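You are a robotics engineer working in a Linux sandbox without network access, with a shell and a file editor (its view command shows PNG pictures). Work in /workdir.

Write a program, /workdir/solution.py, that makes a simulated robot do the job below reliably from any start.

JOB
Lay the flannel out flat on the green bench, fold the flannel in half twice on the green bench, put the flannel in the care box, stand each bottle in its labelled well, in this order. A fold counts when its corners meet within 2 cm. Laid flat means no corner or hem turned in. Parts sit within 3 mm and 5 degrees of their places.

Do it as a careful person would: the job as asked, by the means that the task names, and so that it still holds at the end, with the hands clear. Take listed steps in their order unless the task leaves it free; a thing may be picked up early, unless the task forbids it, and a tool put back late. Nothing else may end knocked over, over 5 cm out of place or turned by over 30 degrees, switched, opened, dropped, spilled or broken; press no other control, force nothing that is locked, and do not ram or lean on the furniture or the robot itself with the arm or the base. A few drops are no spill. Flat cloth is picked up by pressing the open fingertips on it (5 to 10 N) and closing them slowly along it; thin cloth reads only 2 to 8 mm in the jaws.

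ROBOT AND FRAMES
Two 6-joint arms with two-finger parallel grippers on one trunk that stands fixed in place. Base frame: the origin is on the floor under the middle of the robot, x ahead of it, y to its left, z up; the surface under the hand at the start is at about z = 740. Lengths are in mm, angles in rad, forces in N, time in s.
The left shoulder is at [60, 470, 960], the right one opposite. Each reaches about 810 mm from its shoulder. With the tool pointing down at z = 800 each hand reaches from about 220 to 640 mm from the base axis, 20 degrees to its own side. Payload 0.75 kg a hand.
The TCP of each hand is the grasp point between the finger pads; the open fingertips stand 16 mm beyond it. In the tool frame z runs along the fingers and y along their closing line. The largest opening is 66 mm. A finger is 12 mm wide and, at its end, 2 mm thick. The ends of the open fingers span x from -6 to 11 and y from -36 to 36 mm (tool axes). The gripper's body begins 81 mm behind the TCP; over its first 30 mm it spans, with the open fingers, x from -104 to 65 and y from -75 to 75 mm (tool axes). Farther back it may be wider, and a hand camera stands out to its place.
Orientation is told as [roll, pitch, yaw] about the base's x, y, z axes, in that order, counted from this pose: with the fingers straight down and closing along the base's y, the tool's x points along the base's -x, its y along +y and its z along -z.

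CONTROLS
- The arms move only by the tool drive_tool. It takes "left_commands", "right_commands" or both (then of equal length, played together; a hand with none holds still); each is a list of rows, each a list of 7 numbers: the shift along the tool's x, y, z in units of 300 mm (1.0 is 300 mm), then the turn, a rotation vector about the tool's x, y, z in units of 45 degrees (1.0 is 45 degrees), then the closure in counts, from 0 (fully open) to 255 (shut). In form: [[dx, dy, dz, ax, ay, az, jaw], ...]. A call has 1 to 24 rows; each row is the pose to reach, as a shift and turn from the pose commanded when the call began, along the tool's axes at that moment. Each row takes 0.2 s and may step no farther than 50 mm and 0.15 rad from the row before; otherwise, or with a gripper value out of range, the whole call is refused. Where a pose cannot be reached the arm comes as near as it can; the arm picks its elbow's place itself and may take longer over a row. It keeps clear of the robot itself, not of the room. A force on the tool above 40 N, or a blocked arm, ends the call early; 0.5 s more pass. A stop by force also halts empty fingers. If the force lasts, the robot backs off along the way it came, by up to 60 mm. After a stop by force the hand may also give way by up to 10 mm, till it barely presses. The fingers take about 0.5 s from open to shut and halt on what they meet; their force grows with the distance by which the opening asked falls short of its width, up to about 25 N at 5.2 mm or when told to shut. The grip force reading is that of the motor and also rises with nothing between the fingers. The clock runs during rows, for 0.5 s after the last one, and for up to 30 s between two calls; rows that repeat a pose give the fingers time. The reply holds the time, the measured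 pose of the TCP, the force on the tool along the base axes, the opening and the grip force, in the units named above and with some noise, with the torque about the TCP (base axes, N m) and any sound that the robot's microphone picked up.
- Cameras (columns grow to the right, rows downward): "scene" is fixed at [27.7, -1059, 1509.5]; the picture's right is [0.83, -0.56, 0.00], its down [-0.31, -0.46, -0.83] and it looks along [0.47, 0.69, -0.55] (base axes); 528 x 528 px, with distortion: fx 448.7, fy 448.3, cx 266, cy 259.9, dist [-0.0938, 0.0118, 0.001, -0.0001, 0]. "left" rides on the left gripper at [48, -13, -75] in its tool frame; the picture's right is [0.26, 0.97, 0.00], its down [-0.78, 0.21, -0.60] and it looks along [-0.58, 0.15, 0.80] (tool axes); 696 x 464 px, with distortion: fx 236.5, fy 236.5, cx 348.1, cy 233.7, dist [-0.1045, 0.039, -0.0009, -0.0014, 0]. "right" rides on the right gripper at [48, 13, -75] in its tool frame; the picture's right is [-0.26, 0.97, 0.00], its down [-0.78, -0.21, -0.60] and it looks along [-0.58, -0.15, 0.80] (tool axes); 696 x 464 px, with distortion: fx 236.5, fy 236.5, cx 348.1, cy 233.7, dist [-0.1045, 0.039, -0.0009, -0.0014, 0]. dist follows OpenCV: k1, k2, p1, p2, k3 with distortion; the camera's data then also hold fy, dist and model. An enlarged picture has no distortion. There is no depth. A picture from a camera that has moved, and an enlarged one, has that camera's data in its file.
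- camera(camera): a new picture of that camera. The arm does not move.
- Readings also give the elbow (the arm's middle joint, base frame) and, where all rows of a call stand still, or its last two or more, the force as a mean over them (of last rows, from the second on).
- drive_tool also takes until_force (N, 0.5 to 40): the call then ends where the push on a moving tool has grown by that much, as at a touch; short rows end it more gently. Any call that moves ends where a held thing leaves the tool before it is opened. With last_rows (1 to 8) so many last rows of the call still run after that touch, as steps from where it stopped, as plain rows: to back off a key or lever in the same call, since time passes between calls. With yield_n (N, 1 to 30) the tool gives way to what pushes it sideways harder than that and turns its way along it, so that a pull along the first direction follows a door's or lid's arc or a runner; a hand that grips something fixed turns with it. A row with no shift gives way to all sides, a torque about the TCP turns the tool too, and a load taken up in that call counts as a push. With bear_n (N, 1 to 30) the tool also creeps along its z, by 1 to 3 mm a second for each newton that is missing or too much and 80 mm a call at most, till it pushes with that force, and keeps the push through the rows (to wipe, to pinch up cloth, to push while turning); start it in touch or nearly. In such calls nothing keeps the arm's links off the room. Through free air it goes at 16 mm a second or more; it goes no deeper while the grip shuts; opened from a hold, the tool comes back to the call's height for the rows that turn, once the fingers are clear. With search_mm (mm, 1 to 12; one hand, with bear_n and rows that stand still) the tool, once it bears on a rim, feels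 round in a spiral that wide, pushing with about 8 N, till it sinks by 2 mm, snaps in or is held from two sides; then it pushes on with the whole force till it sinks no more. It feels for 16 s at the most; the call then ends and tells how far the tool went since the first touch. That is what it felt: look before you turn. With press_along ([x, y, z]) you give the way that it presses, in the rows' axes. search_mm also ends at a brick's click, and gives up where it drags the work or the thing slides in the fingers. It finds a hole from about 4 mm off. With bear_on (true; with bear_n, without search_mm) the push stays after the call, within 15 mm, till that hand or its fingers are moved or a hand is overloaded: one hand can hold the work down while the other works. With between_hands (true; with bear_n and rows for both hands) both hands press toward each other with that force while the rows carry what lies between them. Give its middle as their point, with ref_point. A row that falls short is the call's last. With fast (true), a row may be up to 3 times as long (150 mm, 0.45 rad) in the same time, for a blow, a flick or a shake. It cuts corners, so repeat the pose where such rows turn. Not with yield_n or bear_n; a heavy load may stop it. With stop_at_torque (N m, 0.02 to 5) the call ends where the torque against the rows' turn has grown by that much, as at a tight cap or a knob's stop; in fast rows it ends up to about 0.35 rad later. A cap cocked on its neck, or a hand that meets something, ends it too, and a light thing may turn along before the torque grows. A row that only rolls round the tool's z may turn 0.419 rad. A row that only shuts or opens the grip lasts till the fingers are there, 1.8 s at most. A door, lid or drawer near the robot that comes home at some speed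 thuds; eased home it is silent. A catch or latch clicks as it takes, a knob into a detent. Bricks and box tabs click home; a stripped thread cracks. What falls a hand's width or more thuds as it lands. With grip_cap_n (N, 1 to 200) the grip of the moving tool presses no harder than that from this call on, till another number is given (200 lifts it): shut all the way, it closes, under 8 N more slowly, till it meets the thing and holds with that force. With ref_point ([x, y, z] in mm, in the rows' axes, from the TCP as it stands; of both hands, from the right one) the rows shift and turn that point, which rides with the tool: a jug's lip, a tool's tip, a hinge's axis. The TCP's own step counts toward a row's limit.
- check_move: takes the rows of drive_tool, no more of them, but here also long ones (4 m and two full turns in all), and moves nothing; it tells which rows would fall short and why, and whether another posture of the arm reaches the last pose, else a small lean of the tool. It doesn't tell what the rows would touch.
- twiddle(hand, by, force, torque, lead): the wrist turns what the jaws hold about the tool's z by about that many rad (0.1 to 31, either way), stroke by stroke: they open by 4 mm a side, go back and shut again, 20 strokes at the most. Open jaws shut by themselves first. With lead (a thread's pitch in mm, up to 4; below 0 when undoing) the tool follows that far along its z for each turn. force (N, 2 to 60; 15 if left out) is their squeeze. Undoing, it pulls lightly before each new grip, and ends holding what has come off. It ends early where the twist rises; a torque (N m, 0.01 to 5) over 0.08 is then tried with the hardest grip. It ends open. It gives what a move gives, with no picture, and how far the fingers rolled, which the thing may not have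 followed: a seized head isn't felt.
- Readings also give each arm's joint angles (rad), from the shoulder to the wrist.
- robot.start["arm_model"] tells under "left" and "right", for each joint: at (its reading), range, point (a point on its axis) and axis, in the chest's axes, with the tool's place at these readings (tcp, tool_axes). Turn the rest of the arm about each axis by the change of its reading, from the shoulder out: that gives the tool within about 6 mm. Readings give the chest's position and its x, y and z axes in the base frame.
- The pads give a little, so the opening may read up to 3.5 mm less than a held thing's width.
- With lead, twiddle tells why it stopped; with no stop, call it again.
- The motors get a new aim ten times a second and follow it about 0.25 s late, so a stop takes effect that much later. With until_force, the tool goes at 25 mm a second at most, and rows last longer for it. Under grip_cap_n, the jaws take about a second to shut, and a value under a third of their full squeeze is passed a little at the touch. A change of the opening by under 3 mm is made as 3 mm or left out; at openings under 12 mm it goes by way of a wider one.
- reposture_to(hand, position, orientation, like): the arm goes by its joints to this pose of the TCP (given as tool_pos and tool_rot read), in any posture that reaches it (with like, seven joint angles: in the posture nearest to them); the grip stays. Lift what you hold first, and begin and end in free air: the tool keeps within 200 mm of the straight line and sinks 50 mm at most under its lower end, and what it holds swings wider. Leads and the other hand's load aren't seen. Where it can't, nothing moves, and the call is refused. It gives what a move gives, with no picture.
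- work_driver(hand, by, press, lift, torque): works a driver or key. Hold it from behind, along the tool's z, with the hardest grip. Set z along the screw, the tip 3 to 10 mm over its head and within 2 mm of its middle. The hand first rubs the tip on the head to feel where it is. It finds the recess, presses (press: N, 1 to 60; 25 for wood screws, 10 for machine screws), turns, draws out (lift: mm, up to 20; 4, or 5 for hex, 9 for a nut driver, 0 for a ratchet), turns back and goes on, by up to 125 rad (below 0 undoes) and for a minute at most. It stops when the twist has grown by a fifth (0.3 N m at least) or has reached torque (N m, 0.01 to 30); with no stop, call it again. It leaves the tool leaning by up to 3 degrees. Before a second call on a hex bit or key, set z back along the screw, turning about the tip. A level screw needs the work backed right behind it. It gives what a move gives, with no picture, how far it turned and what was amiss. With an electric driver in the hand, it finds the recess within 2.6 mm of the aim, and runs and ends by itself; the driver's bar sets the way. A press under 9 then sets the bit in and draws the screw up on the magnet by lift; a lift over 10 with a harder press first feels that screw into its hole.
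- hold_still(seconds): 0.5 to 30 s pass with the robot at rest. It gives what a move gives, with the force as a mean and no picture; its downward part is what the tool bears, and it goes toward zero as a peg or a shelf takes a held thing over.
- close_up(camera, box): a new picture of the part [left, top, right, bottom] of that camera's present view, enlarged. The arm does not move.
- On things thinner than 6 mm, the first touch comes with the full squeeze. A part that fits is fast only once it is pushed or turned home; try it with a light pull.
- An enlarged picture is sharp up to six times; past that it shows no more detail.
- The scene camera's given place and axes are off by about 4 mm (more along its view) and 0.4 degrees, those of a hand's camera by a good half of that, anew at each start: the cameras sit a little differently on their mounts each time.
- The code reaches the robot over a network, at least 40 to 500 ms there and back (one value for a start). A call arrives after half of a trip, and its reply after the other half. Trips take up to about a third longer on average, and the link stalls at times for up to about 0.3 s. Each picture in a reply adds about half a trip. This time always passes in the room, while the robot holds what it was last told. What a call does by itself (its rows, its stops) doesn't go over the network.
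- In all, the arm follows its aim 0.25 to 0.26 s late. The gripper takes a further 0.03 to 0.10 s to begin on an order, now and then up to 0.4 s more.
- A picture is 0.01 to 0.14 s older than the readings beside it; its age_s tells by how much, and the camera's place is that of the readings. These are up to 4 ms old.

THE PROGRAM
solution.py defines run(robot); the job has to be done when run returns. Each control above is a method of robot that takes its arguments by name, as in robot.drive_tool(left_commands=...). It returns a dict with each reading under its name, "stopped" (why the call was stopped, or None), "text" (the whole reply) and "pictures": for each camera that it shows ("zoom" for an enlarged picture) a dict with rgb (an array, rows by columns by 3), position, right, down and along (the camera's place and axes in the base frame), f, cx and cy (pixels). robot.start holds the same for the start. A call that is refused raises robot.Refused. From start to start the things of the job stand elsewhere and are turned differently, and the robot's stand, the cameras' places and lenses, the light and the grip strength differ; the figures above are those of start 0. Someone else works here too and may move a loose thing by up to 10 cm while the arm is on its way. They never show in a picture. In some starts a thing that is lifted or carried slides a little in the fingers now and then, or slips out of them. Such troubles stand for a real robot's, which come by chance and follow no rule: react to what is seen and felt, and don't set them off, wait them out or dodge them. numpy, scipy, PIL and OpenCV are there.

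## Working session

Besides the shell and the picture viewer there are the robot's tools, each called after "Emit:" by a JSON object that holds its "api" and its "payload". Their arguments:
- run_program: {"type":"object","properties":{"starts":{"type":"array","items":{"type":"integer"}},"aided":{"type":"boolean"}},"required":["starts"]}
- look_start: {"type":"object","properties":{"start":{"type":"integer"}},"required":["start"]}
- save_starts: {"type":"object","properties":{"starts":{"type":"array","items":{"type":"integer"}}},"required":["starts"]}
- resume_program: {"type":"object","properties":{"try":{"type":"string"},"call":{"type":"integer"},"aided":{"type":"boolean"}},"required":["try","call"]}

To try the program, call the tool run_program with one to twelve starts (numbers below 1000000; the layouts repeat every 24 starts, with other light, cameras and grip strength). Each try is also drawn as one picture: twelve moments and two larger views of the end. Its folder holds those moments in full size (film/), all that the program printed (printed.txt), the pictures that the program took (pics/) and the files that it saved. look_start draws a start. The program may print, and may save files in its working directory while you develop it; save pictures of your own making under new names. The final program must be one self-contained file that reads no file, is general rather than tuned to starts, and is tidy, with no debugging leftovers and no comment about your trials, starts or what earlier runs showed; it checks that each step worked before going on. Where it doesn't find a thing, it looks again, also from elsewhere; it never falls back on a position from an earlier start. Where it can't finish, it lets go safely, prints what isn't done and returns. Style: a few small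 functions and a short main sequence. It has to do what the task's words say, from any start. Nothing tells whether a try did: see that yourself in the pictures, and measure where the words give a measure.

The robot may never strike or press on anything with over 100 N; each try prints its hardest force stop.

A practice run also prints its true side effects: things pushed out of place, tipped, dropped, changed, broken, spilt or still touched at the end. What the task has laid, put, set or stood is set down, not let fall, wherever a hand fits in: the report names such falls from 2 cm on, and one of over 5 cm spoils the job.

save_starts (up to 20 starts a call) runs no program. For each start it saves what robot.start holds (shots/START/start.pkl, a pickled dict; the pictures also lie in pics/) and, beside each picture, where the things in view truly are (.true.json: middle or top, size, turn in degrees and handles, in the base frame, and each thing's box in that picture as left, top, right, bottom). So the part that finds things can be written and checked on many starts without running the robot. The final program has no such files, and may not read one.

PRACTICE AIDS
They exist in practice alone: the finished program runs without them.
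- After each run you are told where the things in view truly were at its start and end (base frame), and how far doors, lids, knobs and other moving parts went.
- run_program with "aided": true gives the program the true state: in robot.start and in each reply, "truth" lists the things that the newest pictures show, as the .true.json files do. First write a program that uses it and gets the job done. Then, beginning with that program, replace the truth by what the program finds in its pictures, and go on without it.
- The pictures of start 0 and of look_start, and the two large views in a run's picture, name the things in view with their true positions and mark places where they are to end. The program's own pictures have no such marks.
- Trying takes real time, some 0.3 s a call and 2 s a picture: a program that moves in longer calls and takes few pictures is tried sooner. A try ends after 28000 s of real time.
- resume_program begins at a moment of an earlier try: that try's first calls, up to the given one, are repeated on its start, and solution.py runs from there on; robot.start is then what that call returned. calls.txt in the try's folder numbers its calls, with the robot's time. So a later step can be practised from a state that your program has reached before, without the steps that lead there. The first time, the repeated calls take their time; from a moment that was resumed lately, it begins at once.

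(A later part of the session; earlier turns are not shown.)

```bash
cd /workdir; wc -l src/*.py dev/w2.py; cat src/fold.py
```

```text
  243 src/bottles.py
  478 src/cloth.py
  528 src/core.py
  125 src/dbg.py
  220 src/fold.py
   33 dev/w2.py
 1627 total


# ---------------------------------------------------------------- folding the flannel and putting it away

def edgewise(lean, nod=0.3, yaw=0.0):
    """Tool axes with one finger above the other: the fingers lean by lean toward the left and by nod ahead."""
    return turn(UP * yaw) @ turn(AHEAD * lean) @ facing(0, nod)


def upward(axes):
    """The way from the lower fingertip to the upper one."""
    return axes[:, 1] * np.sign(axes[2, 1])


def by_lower(point, height, axes, gap):
    """The pose that has the lower fingertip at this height above a point."""
    return at_height(point, height) + gap / 2 * upward(axes), axes


def clamp(rig, hand, least, share=0.3):
    """Shuts the fingers on layers at least this thick, the hand sinking by a share of their travel."""
    gap, way = rig.gap[hand], upward(rig.pose(hand)[1])
    rig.drive({hand: [(-share * (gap - g) * way, STILL, g) for g in [*np.linspace(gap, 0, 12), 0.0, 0.0]]}, may_stop=True)
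    if rig.opening(hand) < least:
        raise Trouble("the fingers have missed a layer of the flannel")


def side_grip(sheet, hand):
    """The pose for pinching the middle of this hand's side hem."""
    corners = sheet.corners()
    inward = SIDE[hand] * level(corners[:2].mean(0) - corners[2:].mean(0))
    return (corners[2:] if hand == "left" else corners[:2]).mean(0) + 14 * inward, facing(bearing(inward), 0.5)


def first_fold(rig, sheet, length):
    """Lifts the flannel by the middles of its side hems and lays it down doubled; the hands keep hold of the fold."""
    rough = {hand: side_grip(sheet, hand) for hand in HANDS}
    rig.move({hand: [(at_height(point, 130) + SIDE[hand] * 50 * LEFT, axes)] for hand, (point, axes) in rough.items()})
    poses = {hand: side_grip(Sheet(rig, [rig.look(hand)], sheet), hand) for hand in HANDS}
    if max(norm(poses[hand][0] - rough[hand][0]) for hand in HANDS) > 16:
        raise Trouble("the flannel is no longer where it was")
    if not pinch(rig, poses, 44):
        raise Trouble("the fingers do not get hold of the side hems")
    across = poses["left"][0] - poses["right"][0]
    middle, half, hang = (rig.tip("left") + rig.tip("right")) / 2, norm(across) / 2 + 1.5, length / 2 - 19
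    end = vec(max(325, near_edge(rig) + 35), max(lane(rig), 30), 0)

    def station(point, height, lean=0.0, way=LEFT):
        return {hand: leaned(hand, at_height(point + SIDE[hand] * half * way, height),
                             turn(-lean * LEFT) @ facing(bearing(-SIDE[hand] * way), 0.5)) for hand in HANDS}

    carry(rig, [station(middle, 40, 0, level(across)), station(middle, hang + 50, 0, level(across)),
                station(end + 215 * AHEAD, hang + 45, 0.3)], 22)
    rig.settle(station(end + 215 * AHEAD, hang + 20, 0.3), 2, 0.1)
    rig.play([station(end + x * AHEAD, hang + z, 0.3) for x, z in ((145, 6), (60, -45), (45, -60), (45, -60))], fast=True)
    carry(rig, [station(end, 22)], 18)


def take_end(rig):
    """The right hand holds the fold up, while the left one slides from it along the strip's end and takes both layers."""
    end = at_height(rig.tip("left"), 0)
    release(rig, ["right"], 36)
    rise(rig, ["right"], 90)

    def pinching(x, y, height):
        return end + vec(x, y, height), facing(-math.pi / 2, 0.7)

    def astride(x, y, height):
        return leaned("right", end + vec(x, y, height), facing(math.pi / 2, 0.7))

    def at_hem(x, y, height, swing=0.8, lean=-1.1):
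        return end + vec(x, y, height), turn(swing * LEFT) @ edgewise(lean, 0.4)

    rig.gap["right"] = 50
    rig.move({"left": [pinching(8, -4, 55)]}, 12)
    rig.move({"right": [astride(6, -100, 110)]})
    rig.move({"right": [astride(6, -50, 44)], "left": [pinching(8, -4, 55)]}, 15)
    rig.settle({"right": astride(6, -50, 44), "left": pinching(8, -4, 55)}, 3, 0.05)
    clamp(rig, "right", 1.0, 0.0)
    release(rig, ["left"], 36)
    rig.move({"left": [pinching(8, 56, 105)]}, 20)
    rig.gap["left"] = OPEN
    rig.move({"left": [at_hem(20, 100, 75)]})
    rig.move({"right": [astride(20, -50, 70)], "left": [at_hem(20, 60, 55)]}, 12)
    rig.settle({"right": astride(20, -50, 70), "left": at_hem(20, 50, 55)}, 3, 0.05)
    rig.move({"left": [at_hem(20, -18, 55)]}, 12)
    rig.move({"left": [at_hem(45, -22, 44, 0.6), at_hem(70, -23, 43, 0.4)]}, 10, may_stop=True)
    clamp(rig, "left", 1.0)
    rig.move({"left": [at_hem(68, -15, 32, 0, -0.95)], "right": [astride(-4, -50, 34)]}, 10)
    release(rig, ["right"], 36)
    rig.move({"right": [astride(-4, -90, 100)]})


def second_fold(rig, width):
    """Draws the strip out straight and turns the end that the left hand holds over onto the other end."""
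    start = vec(rig.tip("left")[0] + 8, 335, TOP)
    rig.move({"right": [watching("right", start - 200 * LEFT)]})
    rig.move({"left": [(start + 32 * UP, edgewise(-0.9))]}, 20, ease=5)
    corners = Sheet(rig, views_of(rig, start - 170 * LEFT, ["right"])).corners()
    way, start = level(corners[:2].mean(0) - corners[2:].mean(0)), rig.tip("left")
    travel = 2 * (corners[:2].mean(0) - start) @ way - width - 10

    def pose(along, height, lean):
        return leaned("left", at_height(start + along * way, height), edgewise(lean, yaw=bearing(way) + math.pi / 2))

    rig.move({"left": [pose(14, 58, -0.4), pose(47, 72, 0.15), pose(89, 68, 0.45), pose(124, 66, 0.5),
                       pose(travel - 70, 66, 0.5), pose(travel - 5, 45, 0.5)]}, 14, ease=3)
    rig.settle({"left": pose(travel, 24, 0.5)}, 2, 0.1)
    release(rig, ["left"], 26)
    rig.move({"left": [pose(travel + 35, 45, 0.45), pose(travel + 35, 120, 0.4)]}, 12)


def from_overhead(rig, hand, point, boxed=False):
    """The folded flannel at about this place, as this hand's camera shows it between the open fingers."""
    rise(rig, HANDS)
    rig.gap[hand] = OPEN
    rig.move({hand: [(at_height(point - vec(40, SIDE[hand] * 43, 0), 300), facing(0))],
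              OTHER[hand]: [parked(rig, OTHER[hand])]})
    whole = rig.look(hand)
    pixels = np.clip(whole.project(grid(point, 140, 280).reshape(-1, 3)), 0, whole.rgb.shape[1::-1])
    return Sheet(rig, [rig.look(hand, [*pixels.min(0), *pixels.max(0)])], height=9 if boxed else 5, boxed=boxed)


def is_neat(stack, size):
    """Whether the stack has a quarter of the flannel's size and no layer ends short of its borders."""
    corners = stack.corners()
    points = grid(stack.middle, 100, 1, 10)
    shade = np.log(cv2.GaussianBlur(stack.views[-1].from_above(points)[..., :2].sum(-1), (0, 0), 1) + 20)
    depth = np.min([(points - a) @ np.cross(UP, unit(b - a)) for a, b in zip(corners, np.roll(corners, -1, 0))], 0)
    edges = (np.hypot(*np.gradient(shade))[depth > 24] > 0.045).sum()
    excess = sides(corners) - np.tile(size, 2) / 2
    say("neat", edges, excess, stack.missing(corners), meet()); keep("neat", stack.views, RIG.bench, RIG.box, size); dump(stack.views[-1], "neat")
    return excess.max() < 14 and stack.missing(corners).max() < 20


def fold(rig, sheet, size):
    """Folds the flat flannel in half twice and returns the shape of the stack."""
    first_fold(rig, sheet, size[0])
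    take_end(rig)
    second_fold(rig, size[1])
    stack = from_overhead(rig, "left", rig.tip("left") + 85 * LEFT)
    if not is_neat(stack, size):
        raise Trouble("the corners of the folded flannel do not meet")
    return stack


def press(rig, hand, point, axes):
    """Stands the open fingertips on the stack."""
    stand(rig, {hand: (point, axes)}, OPEN, 19)
    rig.bear({hand: [(STILL, STILL, OPEN)] * 10}, 4)


def turn_round(rig, stack):
    """Turns the stack on the bench, so that its last fold faces the box."""
    corners = stack.corners()
    yaw = bearing(stack.middle - SHOULDER["left"]) + math.pi / 2
    angle = math.pi + bearing(corners[1] + corners[2] - corners[0] - corners[3])
    press(rig, "left", corners.mean(0), facing(yaw))
    tip = rig.tip("left")
    for shares in np.arange(1, 33).reshape(2, 16) / 32:
        rig.play([{"left": (tip + 40 * share * AHEAD, facing(yaw - angle * share))} for share in shares],
                 may_stop=True, bear_n=4, press_along=[0, 0, 1])
    rise(rig, ["left"])


def put_in_box(rig, stack):
    """The right hand takes the stack by its fold, while the left one holds it still, and draws it into the box."""
    corners = stack.corners()
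    edge, inward = corners[:2].mean(0), np.cross(UP, level(corners[1] - corners[0]))
    yaw = bearing(inward) - math.pi / 2
    axes, rig.gap["right"] = edgewise(0.95, 0, yaw), 50
    rig.move({"right": [by_lower(edge - 60 * inward, 120, axes, 50), by_lower(edge - 25 * inward, 25, axes, 50)]})
    rig.settle({"right": by_lower(edge - 20 * inward, 8, axes, 50)})
    press(rig, "left", edge + 80 * inward, facing(bearing(-inward), 0.4))
    rig.bear({"right": [(STILL, STILL, 50)] * 14}, 3)
    rig.bear({"right": [(along * inward, STILL, 50) for along in np.linspace(2, 46, 20)]}, 3)
    clamp(rig, "right", 2.5)
    rig.move({"left": [(at_height(edge + 120 * inward, 120), rig.pose("left")[1]), watching("left", on_box(rig.box, STILL))]})

    def pose(y, height, lean):
        return leaned("right", on_box(rig.box, vec(0, y, height)), edgewise(lean, 0, rig.box[2]))

    rig.move({"right": [(at_height(rig.tip("right") - 30 * inward, 32), edgewise(0.78, 0, yaw)), pose(200, 45, 0.75),
                        pose(150, 64, 0.85)]}, 22, ease=5)
    rig.move({"right": [pose(70, 62, 0.95), pose(10, 55, 0.9), pose(-27, 45, 0.85), pose(-47, 24, 0.8)]}, 14, ease=5)
    release(rig, ["right"], 28)
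    rig.move({"right": [pose(-84, 58, 0.8), pose(-94, 130, 0.4)]}, 12)


def take_out(rig):
    """Draws the flannel out of the box onto the bench, if it is in there."""
    try:
        stack = from_overhead(rig, "right", on_box(rig.box, STILL), boxed=True)
    except Trouble:
        return
    inner = stack.inside[off_box(rig.box, stack.inside) < -50]
    if len(inner) > 500 and pinch(rig, {"right": reaching("right", inner.mean(0))}, 44):
        rise(rig, ["right"], 260)
        trail(rig, "right")
    rise(rig, ["right"])


def put_away(rig):
    """Lays the flannel flat, folds it and puts it in the box; after a mishap, it begins again."""
    for attempt in range(ATTEMPTS):
        try:
            if attempt:
                find_box(rig)
                take_out(rig)
            sheet = flatten(rig)
            size = sides(sheet.corners()).reshape(2, 2).mean(0)
            stack = fold(rig, sheet, size)
            turn_round(rig, stack)
            find_box(rig)
            put_in_box(rig, from_overhead(rig, "left", stack.middle + 40 * AHEAD))
            if is_neat(from_overhead(rig, "right", on_box(rig.box, STILL), boxed=True), size):
                return
        except Trouble:
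            put_down(rig)
    raise Trouble("the flannel does not lie neatly folded in the box")
```

```bash
cd /workdir; cat src/core.py; cat dev/w2.py; cat src/dbg.py; cat dev/g43.py
```

```text
"""Lay the flannel flat, fold it twice, put it in the care box and stand the bottles in their wells."""
import copy
import math

import cv2
import numpy as np
from scipy.optimize import least_squares
from scipy.spatial.transform import Rotation

# The robot (mm, rad).
HANDS = ("left", "right")
SIDE = {"left": 1, "right": -1}
OTHER = {"left": "right", "right": "left"}
SHOULDER = {hand: np.array([60.0, 470.0 * SIDE[hand], 960.0]) for hand in HANDS}
UPPER_ARM, FOREARM, HAND_LENGTH, TIP, OPEN = 305.9, 300.0, 199.7, 16.0, 66.0
WRIST_REACH, LOWEST_RISE, LEAST_BEND = 566.0, 0.38, 0.15
HAND_BALLS = np.array([[0, 0, -22, 22], [0, 0, -65, 40], [0, 48, -120, 36], [0, -48, -120, 36], [48, 0, -100, 22],
                       [-50, 0, -135, 36], [-100, 0, -125, 38], [0, 0, -165, 42]], float)
FINGER_BALLS = np.array([[0, 38, -12, 12], [0, -38, -12, 12], [0, 45, -50, 18], [0, -45, -50, 18]], float)
FINGERS_DOWN = np.diag([-1.0, 1.0, -1.0])
AHEAD, LEFT, UP = np.eye(3)
STILL = np.zeros(3)

# The things (mm); places on the box count from the middle of its compartment.
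TOP = 740.0
BENCH_HALF = np.array([297.0, 547.0])
BENCH_COLOUR = np.array([85.0, 115.0, 85.0])
GLARE = 245  # a red this bright is overexposed
BOX_CORNERS = np.array([[108.0, 109, 0], [-108, 109, 0], [-108, -161, 0], [108, -161, 0]])
BOX_HEIGHT, STRIP, WELLS = 32.0, 26.0, -130.5  # the heights of its walls and of the strip with the wells, and the strip's y
BOTTLES = {"oil": (14.0, 90.0, 1.05), "polish": (18.0, 102.0, 1.8)}  # radius, height, red over green
CLOTH = 300.0
NEAR = 290.0  # the nearest x at which the hands have room to work
HEMS = {False: {0, 3}, True: {1, 2}}  # the numbers of the corners of the near and of the far hem
ROUNDS, ATTEMPTS = 14, 4


class Trouble(Exception):
    """A step has not worked."""


# ---------------------------------------------------------------- geometry

def vec(*parts):
    return np.array(parts, float)


def norm(v):
    return np.linalg.norm(v, axis=-1)


def unit(v):
    return v / np.maximum(norm(v), 1e-9)[..., None]


def level(v):
    return unit(v * [1, 1, 0])


def at_height(point, height):
    return vec(point[0], point[1], TOP + height)


def turn(rotvec):
    return Rotation.from_rotvec(rotvec).as_matrix()


def turn_between(old, new):
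    return Rotation.from_matrix(new @ old.T).as_rotvec()


def bearing(v):
    return math.atan2(v[1], v[0])


def toward(angle):
    return vec(math.cos(angle), math.sin(angle), 0)


def facing(yaw, tilt=0.0):
    """Tool axes with the fingers leaning by tilt toward yaw; they close along a level line."""
    return turn(UP * yaw) @ turn(vec(0, -tilt, 0)) @ FINGERS_DOWN


def tilt_of(axes):
    return math.acos(min(-axes[2, 2], 1))


def arm_slopes(to_wrist):
    """The angles at which the upper arm and the forearm rise."""
    span, slope = min(norm(to_wrist), UPPER_ARM + FOREARM - 1), math.atan2(to_wrist[2], norm(to_wrist[:2]))
    return (slope + math.acos((UPPER_ARM ** 2 + span ** 2 - FOREARM ** 2) / (2 * UPPER_ARM * span)),
            slope - math.acos((FOREARM ** 2 + span ** 2 - UPPER_ARM ** 2) / (2 * FOREARM * span)))


def overreach(hand, tip, axes):
    """By about how many mm the arm is too short for this pose, if the wrist is to stay bent downward."""
    to_wrist = tip - (HAND_LENGTH + TIP) * axes[:, 2] - SHOULDER[hand]
    upper, fore = arm_slopes(to_wrist)
    bend = fore - math.atan2(axes[2, 2], axes[:, 2] @ level(to_wrist))
    return max(norm(to_wrist) - WRIST_REACH, 250 * (LOWEST_RISE - upper), 150 * (LEAST_BEND - bend), 0)


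def reaches(hand, tip, axes):
    return overreach(hand, tip, axes) == 0


def reaching(hand, tip, spin=0.0, tilt=0.0):
    """A pose with the fingertips at tip, leaning no more than the arm's length asks for."""
    yaw = bearing(tip - SHOULDER[hand]) + spin
    return tip, min((facing(yaw, t) for t in np.arange(tilt, 1.5, 0.02)), key=lambda axes: overreach(hand, tip, axes))


def leaned(hand, tip, axes):
    """The pose, with its fingers swung away from the shoulder as far as the arm's length asks for."""
    about = np.cross(level(tip - SHOULDER[hand]), UP)
    options = turn(np.outer(np.arange(0, 1.4, 0.02), about)) @ axes
    return tip, min(options, key=lambda option: overreach(hand, tip, option))


def joint_lines(hand, tcp, axes):
    """Direction of, and a point on, each joint's axis with the tool at this pose."""
    shoulder, wrist = SHOULDER[hand], tcp - HAND_LENGTH * axes[:, 2]
    ahead = toward(bearing(wrist - shoulder))
    across = np.cross(UP, ahead)
    slope = arm_slopes(wrist - shoulder)[0]
    elbow = shoulder + UPPER_ARM * (ahead * math.cos(slope) + UP * math.sin(slope))
    forearm = unit(wrist - elbow)
    bend = unit(np.cross(forearm, axes[:, 2]))
    bend *= 1 if bend @ across >= 0 else -1
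    return (np.array([UP, across, across, forearm, bend, axes[:, 2]]),
            np.array([shoulder, shoulder, elbow, wrist, wrist, wrist]))


def balls(hand, tip, axes):
    """Middles and radii of balls that cover the hand and the forearm."""
    elbow, wrist = joint_lines(hand, tip - TIP * axes[:, 2], axes)[1][2:4]
    return (np.vstack([tip + HAND_BALLS[:, :3] @ axes.T, np.linspace(wrist, elbow, 5)]),
            np.r_[HAND_BALLS[:, 3], [42] * 5])


def room_between(one, other):
    return (norm(one[0][:, None] - other[0]) - one[1][:, None] - other[1]).min()


def true_pose(lines, tcp, axes, error):
    """Where the tool is, given its read pose and the offsets of the joints (0-5) and stand (6-11)."""
    directions, points = lines
    turns = turn(np.vstack([error[9:12], directions * error[:6, None]]))
    for rotation, point in zip(turns[::-1], [*points[::-1], points[0]]):
        tcp, axes = point + rotation @ (tcp - point), rotation @ axes
    return tcp + error[6:9], axes


# ---------------------------------------------------------------- pictures

class View:
    """A picture, with its colours scaled to the bench's green, and its camera."""

    def __init__(self, picture, gain):
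        self.position = vec(*picture["position"])
        self.axes = np.array([picture["right"], picture["down"], picture["along"]], float)
        self.focal = vec(picture["f"], picture.get("fy", picture["f"]))
        self.centre = vec(picture["cx"], picture["cy"])
        self.dist = vec(*picture.get("dist", [0] * 5))
        rgb = cv2.GaussianBlur(picture["rgb"].astype(np.float32), (0, 0), 0.7)
        green = (rgb[..., 1] > 1.08 * np.maximum(rgb[..., 0], rgb[..., 2])) & (rgb[..., 1] > 35)
        self.gain = BENCH_COLOUR / np.median(rgb[green], 0) if green.mean() > 0.03 else gain
        self.rgb = rgb * self.gain.astype(np.float32)
        self.rgb[..., 0] = np.where(rgb[..., 0] > GLARE, self.rgb.max(-1), self.rgb[..., 0])

    def moved(self, rotation, position):
        view = copy.copy(self)
        view.axes, view.position = self.axes @ rotation.T, position
        return view

    def project(self, points):
        local = (points - self.position) @ self.axes.T
        depth = np.maximum(local[..., 2], 1e-3)
        x, y = local[..., 0] / depth, local[..., 1] / depth
        k1, k2, p1, p2, k3 = self.dist
        r2 = np.minimum(x * x + y * y, 6)
        radial = 1 + r2 * (k1 + r2 * (k2 + r2 * k3))
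        bent = np.stack([x * radial + 2 * p1 * x * y + p2 * (r2 + 2 * x * x),
                         y * radial + 2 * p2 * x * y + p1 * (r2 + 2 * y * y)], -1)
        return np.clip(self.centre + self.focal * bent, -1e4, 1e4)

    def rays(self, pixels):
        bent = ((pixels - self.centre) / self.focal).reshape(-1, 1, 2)
        flat = cv2.undistortPointsIter(bent, np.eye(3), self.dist, None, None, (3, 30, 1e-7))
        return unit(np.c_[flat[:, 0], np.ones(len(flat))] @ self.axes)

    def colours(self, pixels):
        """Colours at a 2-D array of pixels; black outside the picture."""
        return cv2.remap(self.rgb, pixels.astype(np.float32), None, cv2.INTER_LINEAR)

    def from_above(self, points):
        return self.colours(self.project(points))


def is_green(rgb):
    return (rgb[..., 1] > 1.15 * np.maximum(rgb[..., 0], rgb[..., 2])) & (rgb[..., 1] > 22)


def is_blue(rgb):
    return (rgb[..., 2] > 1.12 * rgb[..., 0]) & (rgb[..., 2] > 0.95 * rgb[..., 1]) & (rgb[..., 2] > 12)


def is_warm(rgb):
    return (rgb[..., 0] > 0.92 * rgb[..., 1]) & (rgb[..., 0] > 1.15 * rgb[..., 2]) & (rgb[..., 1] > 30)


def is_orange(rgb, gain):
    glaring = (rgb[..., 0] > GLARE * gain[0]) & (rgb[..., 1] > 1.3 * rgb[..., 2])
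    return glaring | (rgb[..., 0] > 1.25 * rgb[..., 1]) & (rgb[..., 0] > 1.6 * rgb[..., 2]) & (rgb[..., 0] > 30)


def grid(middle, half, step, height=0.0):
    """Points of a level plane, as rows along x and columns along y."""
    xs, ys = (np.arange(-h, h + step / 2, step) for h in np.broadcast_to(half, 2))
    return np.stack(np.meshgrid(middle[0] + xs, middle[1] + ys, [TOP + height], indexing="ij"), -1)[:, :, 0]


# ---------------------------------------------------------------- the robot

class Rig:
    """The robot and what is known of its errors. A pose is the fingertips' place and the tool's axes."""

    def __init__(self, robot):
        self.robot, self.reading = robot, robot.start
        self.gap = {hand: OPEN if robot.start[hand + "_finger_gap"] > 12 else 0.0 for hand in HANDS}
        self.error = {"left": np.zeros(18), "right": np.zeros(18), "scene": np.zeros(6)}
        self.gain = {camera: np.ones(3) for camera in self.error}
        self.scene = self.picture("scene")
        self.bench = self.box = None
        self.held = self.gripped = None  # a held bottle's foot in the tool's axes, and those axes while it stood upright

    def read(self, hand):
        axes = Rotation.from_euler("xyz", self.reading[hand + "_tool_rot"]).as_matrix() @ FINGERS_DOWN
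        return vec(*self.reading[hand + "_tool_pos"]), axes

    def corrected(self, hand, tcp, axes):
        tcp, axes = true_pose(joint_lines(hand, tcp, axes), tcp, axes, self.error[hand])
        return tcp + TIP * axes[:, 2], axes

    def pose(self, hand):
        return self.corrected(hand, *self.read(hand))

    def tip(self, hand):
        return self.pose(hand)[0]

    def as_read(self, hand, tip, axes):
        """The reading at which the fingertips truly have this pose."""
        tcp, read_axes = tip - TIP * axes[:, 2], axes
        for _ in range(3):
            got_tip, got_axes = self.corrected(hand, tcp, read_axes)
            tcp, read_axes = tcp + tip - got_tip, axes @ got_axes.T @ read_axes
        return tcp, read_axes

    def drive(self, shifts, may_stop=False, **options):
        """One call. shifts: for each hand, rows of (shift, turn, gap) in the base's axes."""
        commands = {}
        for hand, rows in shifts.items():
            axes = self.read(hand)[1]
            commands[hand + "_commands"] = [
                np.r_[shift @ axes / 300, rotvec @ axes / (math.pi / 4), 255 * (1 - gap / OPEN)].tolist()
                for shift, rotvec, gap in rows]
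            self.gap[hand] = rows[-1][2]
        try:
            self.reading = self.robot.drive_tool(**commands, **options)
        except self.robot.Refused as refusal:
            raise Trouble(f"a move was refused: {refusal}") from None
        if self.reading["stopped"] and not may_stop:
            raise Trouble(self.reading["stopped"])
        return self.reading["stopped"]

    def move(self, paths, step=42.0, ease=1, **options):
        """Takes each hand through its list of poses, the hands keeping in step.

        Speed changes are spread over ease rows; five rows keep a hanging cloth from swinging."""
        poses = {hand: [self.read(hand)] for hand in paths}
        for k in range(max(map(len, paths.values()))):
            legs = {}
            for hand, path in paths.items():
                (tcp, axes), goal = poses[hand][-1], self.as_read(hand, *path[min(k, len(path) - 1)])
                legs[hand] = tcp, axes, goal[0] - tcp, turn_between(axes, goal[1])
            count = max(math.ceil(max(norm(leg[2]) / step, norm(leg[3]) / 0.12, 1)) for leg in legs.values())
            for hand, (tcp, axes, shift, rotvec) in legs.items():
                poses[hand] += [(tcp + shift * f, turn(rotvec * f) @ axes) for f in np.arange(1, count + 1) / count]
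        total = len(poses[hand]) - 1
        size = math.ceil(total / math.ceil(total / (25 - ease)))
        for first in range(0, total, size):
            shifts = {}
            for hand, path in poses.items():
                tcp, axes = path[first]
                rows = np.array([np.r_[p - tcp, turn_between(axes, a)] for p, a in path[first:first + size + 1]])
                rows = np.pad(rows, ((ease - 1, ease - 1), (0, 0)), "edge")
                rows = [rows[k:k + ease].mean(0) for k in range(1, len(rows) - ease + 1)]
                shifts[hand] = [(row[:3], row[3:], self.gap[hand]) for row in rows]
            if self.drive(shifts, **options):
                return True
        return False

    def play(self, stations, **options):
        """One call with a row for each of these stations, which give the hands' poses."""
        shifts = {}
        for hand in stations[0]:
            tcp, axes = self.read(hand)
            goals = [self.as_read(hand, *station[hand]) for station in stations]
            shifts[hand] = [(goal[0] - tcp, turn_between(axes, goal[1]), self.gap[hand]) for goal in goals]
        self.drive(shifts, **options)

    def settle(self, goals, within=1.5, angle=0.012):
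        """Brings the hands to these poses, making up for the sag and friction of the joints, unless one stands on something."""
        for _ in range(5):
            off = {hand: [goal] for hand, goal in goals.items()
                   if norm(goal[0] - self.tip(hand)) > within or norm(turn_between(self.pose(hand)[1], goal[1])) > angle}
            if not off or any(self.reading[hand + "_ft_force"][2] > 13 for hand in off):
                break
            self.move(off)

    def unwind(self, hand):
        """Turns a wrist that has flipped over back to its usual posture; the hand must be empty and in free air."""
        joints = self.reading[hand + "_joint angles"]
        if abs(joints[4]) > 1.9 or joints[5] < 0 or abs(joints[6]) > 2.9:
            way = toward(-SIDE[hand] * np.clip(joints[0], -0.8, 0.8))
            tcp, axes = self.as_read(hand, *reaching(hand, SHOULDER[hand] + 350 * way + 80 * UP))
            try:
                self.reading = self.robot.reposture_to(
                    hand=hand, position=tcp.tolist(), like=[*joints[:4], 0.0, 1.5, 0.0],
                    orientation=Rotation.from_matrix(axes @ FINGERS_DOWN).as_euler("xyz").tolist())
            except self.robot.Refused as refusal:
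                raise Trouble(f"the {hand} wrist cannot be turned back: {refusal}") from None

    def grip(self, hands, gap):
        self.drive({hand: [(STILL, STILL, gap)] * 2 for hand in hands})

    def opening(self, hand):
        return self.reading[hand + "_finger_gap"]

    def bear(self, shifts, force, **options):
< truncated lines 342-416 >
...eenness = np.maximum(rgb[..., 1] - np.maximum(rgb[..., 0], rgb[..., 2]), -12)
    slope = greenness[:, 7:-5] - greenness[:, 5:-7]
    other = np.where(of_box[:, None], is_blue(rgb), is_warm(rgb))
    likely = is_green(rgb)[:, 11:-1] & (other[:, 1:-11] | other[:, 3:-9])
    slope_at = slope * cv2.dilate(likely.astype(np.uint8), np.ones((1, 7)))
    best = np.clip(slope_at.argmax(1), 1, slope.shape[1] - 2)
    before, peak, after = (slope[np.arange(len(best)), best + k] for k in (-1, 0, 1))
    fraction = np.clip(0.5 * (before - after) / (before - 2 * peak + after - 1e-6), -1, 1)
    shows = (slope_at.max(1) > 4) & (best == slope_at.argmax(1)) & ((points - view.position) @ view.axes[2] > 30)
    shows &= (pixels > 8).all(1) & (pixels < np.array(view.rgb.shape[1::-1]) - 8).all(1)
    return pixels + across * (steps[best + 6] + 0.5 * fraction)[:, None], across, shows


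def fit_borders(views, model, guess, spread, windows):
    """Finds the values at which model(view, values) = (placed view, border points...) fits the pictures."""
    values = guess
    for window in windows:
        seen = []
        for view in views:
            camera, outline = model(view, values)
            seen.append(find_borders(camera, *outline, window))

        def misfit(trial):
            parts = []
            for view, (pixels, across, shows) in zip(views, seen):
                camera, outline = model(view, trial)
                parts.append(((camera.project(outline[0][shows]) - pixels[shows]) * across[shows]).sum(1))
            return np.concatenate([*parts, (trial - guess) / spread * max(window / 4, 2)])

        fit = least_squares(misfit, values, x_scale=spread, loss="soft_l1", f_scale=window / 6, max_nfev=6)
        values = fit.x
    rest = np.abs(fit.fun[:-len(guess)])
    return values, np.median(rest) if len(rest) > 25 else np.inf


def best_place(points, score, size):
    """The middle of the rectangle of this size (in cells) that holds the greatest score."""
    total = cv2.boxFilter(score.astype(np.float32), -1, (size[1], size[0]), borderType=cv2.BORDER_CONSTANT)
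    return points[np.unravel_index(total.argmax(), total.shape)], total.max()


def rough_box(view, bench):
    points = grid(bench, BENCH_HALF, 4, BOX_HEIGHT / 2)
    rgb = view.from_above(points)
    place, share = best_place(points, 1.0 * (is_blue(rgb) & (rgb[..., 2] > 1.25 * rgb[..., 0])) - is_green(rgb), (54, 54))
    if share < 0.15:
        raise Trouble("the care box is not to be seen")
    return vec(place[0], place[1], 0)


def find_bench(rig):
    """Finds the bench and the box, and with them where the scene camera truly is."""
    view = rig.picture("scene")
    points = grid(vec(550, 0), (500, 1000), 4)
    rgb = view.from_above(points)
    place, share = best_place(points, 1.0 * is_green(rgb) - (is_warm(rgb) & (rgb[..., 1] > 70)), (148, 273))
    if share < 0.25:
        raise Trouble("the green bench is not to be seen")
    views = [rig.enlarged(place + vec(0, y, 0), 400) for y in (-290, 290)]

    def model(view, values):
        return placed(view, values), borders(values[6:8], values[8:], view.position)

    guess = np.r_[np.zeros(6), place[:2], rough_box(view, place)]
    spread = vec(*[0.007] * 3, *[4] * 3, *[30] * 4, 0.1)
    values, rest = fit_borders(views, model, guess, spread, (20, 12, 6, 4, 3))
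    if rest > 0.8:
        raise Trouble("the borders of the bench do not fit the picture")
    rig.error["scene"], rig.bench, rig.box = values[:6], values[6:8], values[8:]


def parked(rig, hand):
    """A drawn-back pose in which the arm hides least of the bench from the scene camera."""
    eye = rig.scene.position
    sights = unit(grid(vec(480, -70), (220, 450), 55).reshape(-1, 3) - eye)
    poses = [(SHOULDER[hand] + 250 * toward(-SIDE[hand] * yaw) + vec(0, 0, 60), facing(-SIDE[hand] * yaw, 0.2))
             for yaw in (0.0, 0.5, -0.5, 1.0, -1.0, -1.4)]

    def hidden(pose):
        wrist = joint_lines(hand, *pose)[1][3]
        parts = np.linspace(wrist, pose[0], 4) - eye
        return (norm(np.cross(sights[:, None], parts)).min(1) < 110).sum()

    return min(poses, key=hidden)


def park(rig, hands=HANDS):
    """Lifts the hands clear of the things on the bench and draws them back."""
    paths = {}
    for hand in hands:
        tip, axes = rig.pose(hand)
        paths[hand] = [(tip + max(TOP + 150 - tip[2], 0) * unit(UP - 0.5 * axes[:, 2]), axes), parked(rig, hand)]
    rig.move(paths)


def calibrate(rig, hand):
    """Shows the hand's camera the bench from several postures and works out the arm's errors."""
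    views = []
    for yaw, reach, height, tilt, spin in ((0.1, 300, 330, 0.1, 0.0), (0.2, 400, 240, 0.0, 1.4),
                                           (0.55, 420, 170, 0.1, 0.9), (0.8, 620, 210, 0.65, 0.0),
                                           (0.8, 430, 190, 0.1, -0.7), (0.5, 380, 280, 0.0, -1.4),
                                           (0.3, 560, 200, 0.5, -0.3), (0.7, 270, 340, 0.7, 0.0)):
        tip = at_height(SHOULDER[hand] + reach * toward(-SIDE[hand] * yaw), height)
        rig.move({hand: [reaching(hand, tip, -SIDE[hand] * spin, tilt)]})
        rig.grip([hand], OPEN)
        views.append(rig.picture(hand))
    park(rig, [hand])
    outlines = {id(view): borders(rig.bench, rig.box, view.position) for view in views}
    spread = np.repeat([0.04, 0.05, 6, 0.005, 2.5, 0.005], 3)
    rig.error[hand], rest = fit_borders(views, lambda view, values: (placed(view, values), outlines[id(view)]),
                                        np.zeros(18), spread, (30, 18, 10, 6, 4, 3))
    if rest > 0.8:
        raise Trouble(f"the {hand} hand's pictures do not fit the bench")
_ff=first_fold
def _flat(r,rig): snap(rig,'FLAT')
wrap('flatten',_flat)
class Abort(Exception): pass
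def _lim(*a,**k):
    if time.time()-SPY.t0>1250: raise Abort()
wrap('survey',None,_lim)
_pb=put_in_box
def put_in_box(rig,stack):
    global clamp,release
    c0,r0=clamp,release
    def c(rig,h,*a):
        snap(rig,'scooped',None,130); c0(rig,h,*a); snap(rig,'clamped',None,130)
    def r(rig,*a):
        snap(rig,'arrived',None,130); r0(rig,*a)
    clamp,release=c,r
    try: _pb(rig,stack)
    finally: clamp,release=c0,r0
def seated(rig):
    views = [*find_box(rig), rig.look_at(on_box(rig.box, vec(0, WELLS, 50)), 130)]
    keep('seated',views,rig.bench,rig.box)
    places = on_box(rig.box, grid(vec(0, WELLS), (90, 6), 1.5, 4 - TOP))
    scores = {name: sum(likeness(view, name, places, sunk=True) for view in views) for name in BOTTLES}
    r={name: places[np.unravel_index(score.argmax(), score.shape)] for name, score in scores.items() if score.max() > 0.5}
    say('seated',list(r)); return r
def run(robot):
    rig=setup(robot)
    try:
        clear_lane(rig)
        put_away(rig); say('AWAY',meet())
        place_bottles(rig); say('BOTTLES')
    except (Trouble,Abort): pass
    park(rig); snap(rig,'end',on_box(rig.box,vec(0,-20,30)),190)


# ================= development aids
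import pickle, time, traceback, re
np.set_printoptions(precision=1, suppress=True, linewidth=220, legacy='1.25')
X,Y,Z0=AHEAD,LEFT,STILL
class Spy:
    def __init__(s, robot):
        s.r=robot; s.start=robot.start; s.Refused=robot.Refused; s.n=0; s.truth={}; s.t0=time.time(); s.clock=0; s.note(robot.start)
    def note(s, r):
        s.last=r
        for t in r.get('truth') or []:
            s.truth.setdefault(t['name'],{}).update(t)
        if 'clock' in r: s.clock=r['clock']
    def __getattr__(s, name):
        f=getattr(s.r,name)
        def call(**k):
            r=f(**k); s.n+=1; s.note(r)
            for h in HANDS:
                j=r.get(h+'_joint angles')
                if j and name=='drive_tool' and h+'_commands' in k and (abs(j[4])>1.9 or abs(j[5])<.12 or j[5]<0 or abs(j[6])>2.8): say('WRIST',h,j,r[h+'_tool_pos'])
            if name=='reposture_to': say('REPOSTURE',k['hand'],r[k['hand']+'_joint angles'])
            if r.get('stopped'): say('STOP', r['stopped'][:130])
            if name=='drive_tool':
                t=' | '.join(l for l in r['text'].split('\n') if not re.match(r'^(clock|left_|right_|chest)',l) and l.strip())
                if not r.get('stopped') and re.search('short|near|reach|limit|thud|sound|slid|slip|felt|sank',t): say('TEXT',t[:260])
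            return r
        return call
SPY=RIG=None
def say(*a):
    with open('log.txt','a') as f: print(f'[{SPY.n} t={SPY.clock:.0f} r={time.time()-SPY.t0:.0f}]',*a,file=f)
def dump(view,name):
    im=view.rgb if hasattr(view,'rgb') else view
    cv2.imwrite(f'v{SPY.n:03d}_{name}.jpg',np.clip(im,0,255).astype(np.uint8)[...,::-1],[1,92])
def keep(name,*things):
    def small(t):
        if isinstance(t,View):
            t=copy.copy(t); t.rgb=np.clip(t.rgb,0,255).astype(np.uint8); return dict(t.__dict__)
        if isinstance(t,(list,tuple)): return [small(u) for u in t]
        return t
    pickle.dump([small(things),copy.deepcopy(SPY.truth)],open(f'k{SPY.n:03d}_{name}.pkl','wb'))
def aided(): return 'flannel' in SPY.truth
def own(): return np.array(SPY.truth['flannel']['own_corners']) if aided() else np.zeros((4,3))
def told():
    t=SPY.truth.get('flannel'); return f"{np.array(t['own_corners']).astype(int).tolist()} open {t['lies_open']} top {t['top_z']}" if t else ''
def meet():
    c=own(); return np.sort(norm(c[:,None]-c)[np.triu_indices(4,1)]).round().astype(int).tolist()
def snap(rig,name,point=None,radius=260):
    if point is None: point=vec(*SPY.truth['flannel']['centre']) if aided() else vec(430,80,760)
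    v=rig.look_at(point,radius); dump(v,name); say(name,told(),meet()); return v
def gaps(rig): return [rig.opening(h) for h in HANDS]
def state(rig,h,tag):
    r=rig.reading; say(tag,h,'tip',rig.tip(h),'tilt %.0f'%np.degrees(tilt_of(rig.pose(h)[1])),'gap',r[h+'_finger_gap'],'F',r[h+'_ft_force'])
def cal_text(rig): return 'CAL='+repr(dict(error={k:np.round(v,5).tolist() for k,v in rig.error.items()},bench=np.round(rig.bench,2).tolist(),box=np.round(rig.box,4).tolist()))
def cal_load(rig,c):
    rig.error={k:np.array(v) for k,v in c['error'].items()}; rig.bench=np.array(c['bench']); rig.box=np.array(c['box'])
def begin(robot):
    global SPY,RIG
    SPY=Spy(robot); RIG=Rig(SPY); return RIG
def setup(robot):
    rig=begin(robot); park(rig); find_bench(rig)
    for h in HANDS: calibrate(rig,h)
    say(cal_text(rig)); return rig
def wrap(name,after=None,before=None):
    f=globals().get(name)
    if f is None: return
    def g(*a,**k):
        if before: before(*a,**k)
        r=f(*a,**k)
        if after: after(r,*a,**k)
        return r
    globals()[name]=g
_ti=Trouble.__init__
def _t(s,*a): _ti(s,*a); say('TROUBLE',*a)
Trouble.__init__=_t
_si=Sheet.__init__
def _s(s,rig,views,*a,**k): s.views=views; _si(s,rig,views,*a,**k)
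Sheet.__init__=_s
def plan_view(sheet,half=230):
    "rectified views side by side with the outline"
    g=grid(sheet.middle,half,1,1); out=[]
    best=max(sheet.views,key=lambda v:is_orange(v.from_above(g),v.gain).mean()-2*(v.from_above(g).max(-1)<45).mean()+.03*(v.camera=='scene'))
    im=np.clip(best.from_above(g),0,255).astype(np.uint8)[::-1,::-1].copy()
    px=lambda p:(int(half-(p[1]-sheet.middle[1])),int(half-(p[0]-sheet.middle[0])))
    for p in sheet.outline[::3]: cv2.circle(im,px(p),0,(255,255,255))
    for p in own(): cv2.circle(im,px(p),4,(0,0,255),1)
    return im,px
def _survey(s,rig,*a):
    keep('survey',s.views,rig.bench); c=s.corners()
    say('survey area %.0f'%s.area,'sides',sides(c).round(),'miss',s.missing(c).round(),'bulk',[round(s.bulk(p),2) for p in c],told())
    im,px=plan_view(s)
    for p,o,sc in s.tips(): cv2.putText(im,'%.1f'%sc,px(p+o*14+Y*12),0,.45,(255,255,0),1)
    dump(im,'survey')
wrap('survey',_survey)
_pair=lambda r,s,*a,**k: say('pair',r and [(t[0][:2].round().tolist(),'true' if norm((own()-t[0])[:,:2]).min()<14 else 'no','deep' if t[2].any() else 'end',round(tilt_of(t[3]),2),'c%d'%norm((own()-t[0])[:,:2]).argmin()) for t in r.values()])
wrap('choose_pair',_pair); wrap('hem_pair',_pair)
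wrap('pinch',lambda r,rig,poses,gap,*a: say('pinch',r,gap,[(h[0],p[0][:2].round().tolist(),rig.opening(h),'d',int(norm((own()-p[0])[:,:2]).min())) for h,p in poses.items()]))
wrap('stretch',lambda r,rig,p: say('stretched to',int(span(rig)),gaps(rig),rig.reading['left_ft_force'],rig.reading['right_ft_force']),lambda rig,p: say('stretch from',int(span(rig))))
wrap('put_down',None,lambda rig: say('put_down',gaps(rig)))
wrap('trail',None,lambda rig,h: say('trail',h)); wrap('fetch',None,lambda rig,s,st: say('fetch',s.middle,st))
wrap('draw_near',lambda r,rig,s: r is s or say('drawn'))
wrap('lay',None,lambda rig,s,turn_over: say('lay flip' if turn_over else 'lay'))
wrap('sweep',None,lambda rig,c,w: say('mend',c))
def tb(name): return np.array(SPY.truth.get(name+' bottle',{}).get('centre',[0,0,0]))
def _fb(r,view,name,guess,whole=True):
    say('fit',name,'err',(r[0]-tb(name))[:2],'moved',(r[0]-guess)[:2],'contrast %.2f'%r[1],whole)
    if r[1]<.55:
        u=view.project(r[0]+10*UP).astype(int); x,y=np.clip(u[0]-150,0,396),np.clip(u[1]-150,0,164); im=view.rgb.copy()
        for p in view.project(np.array([r[0]+BOTTLES[name][0]*toward(a) for a in np.arange(0,6.28,.3)])): cv2.circle(im,tuple(p.round().astype(int)),0,(0,255,255))
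        dump(im[y:y+300,x:x+300],'held')
wrap('fit_bottle',_fb)
wrap('find_bottles',lambda r,rig,n: say('bottles',{k:(v[:2].round().tolist(),int(norm((v-tb(k))[:2]))) for k,v in r.items()}))
wrap('find_box',lambda r,rig: say('box',np.round(rig.box[:2],1),round(rig.box[2],3),SPY.truth.get('care box',{}).get('top')))
def _fw(r,view,box,name):
    say('well',name,((r[0]-at_height(box,0))@turn(UP*box[2])),'clear %.2f'%r[1])
    im=view.from_above(grid(r[0],60,.4,STRIP))[::-1,::-1].copy(); cv2.circle(im,(150,150),int((BOTTLES[name][0]+.8)/.4),(255,0,0),1); dump(im,'well')
wrap('find_well',_fw)
wrap('pick',lambda r,rig,n,*a: say('picked',n,'held',rig.held,'tilt %.2f'%tilt_of(rig.gripped),'gap',rig.opening('right')))
wrap('lower',lambda r,rig,p,f,a: say('lowered to %.1f'%r,'off',(held_foot(rig)-p)[:2],rig.reading['right_ft_force']))
wrap('seated',lambda r,rig: say('seated',list(r)))

def _snap(name,radius=200): return lambda r,rig,*a: (snap(rig,name,None,radius),say('gaps',gaps(rig)))
wrap('first_fold',_snap('fold1')); wrap('second_fold',_snap('fold2',130)); wrap('turn_round',_snap('turned',130)); wrap('put_in_box',_snap('boxed',150))
wrap('clamp',lambda r,rig,h,*a: say('clamp',h,rig.opening(h)))
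wrap('take_end',_snap('end_taken'))
def nudge(rig,hand,point,shift,force=2):
    stand(rig,{hand:reaching(hand,point)},0.0,19)
    rig.bear({hand:[(shift*f,STILL,0.0) for f in [0]*12+[*np.linspace(0,1,10)]+[1,1]]},force)
    say('F',rig.reading[hand+'_ft_force'],rig.tip(hand)); rise(rig,[hand])
def run(robot):
    rig=resumed(robot); say(told(),meet())
    for p,s in ((vec(375,-235,740),10*Y),(vec(375,-235,740),10*Y),(vec(420,-250,740),-12*Y),(vec(375,-235,740),8*X)):
        nudge(rig,'right',p,s); snap(rig,'nudged',None,130)
```

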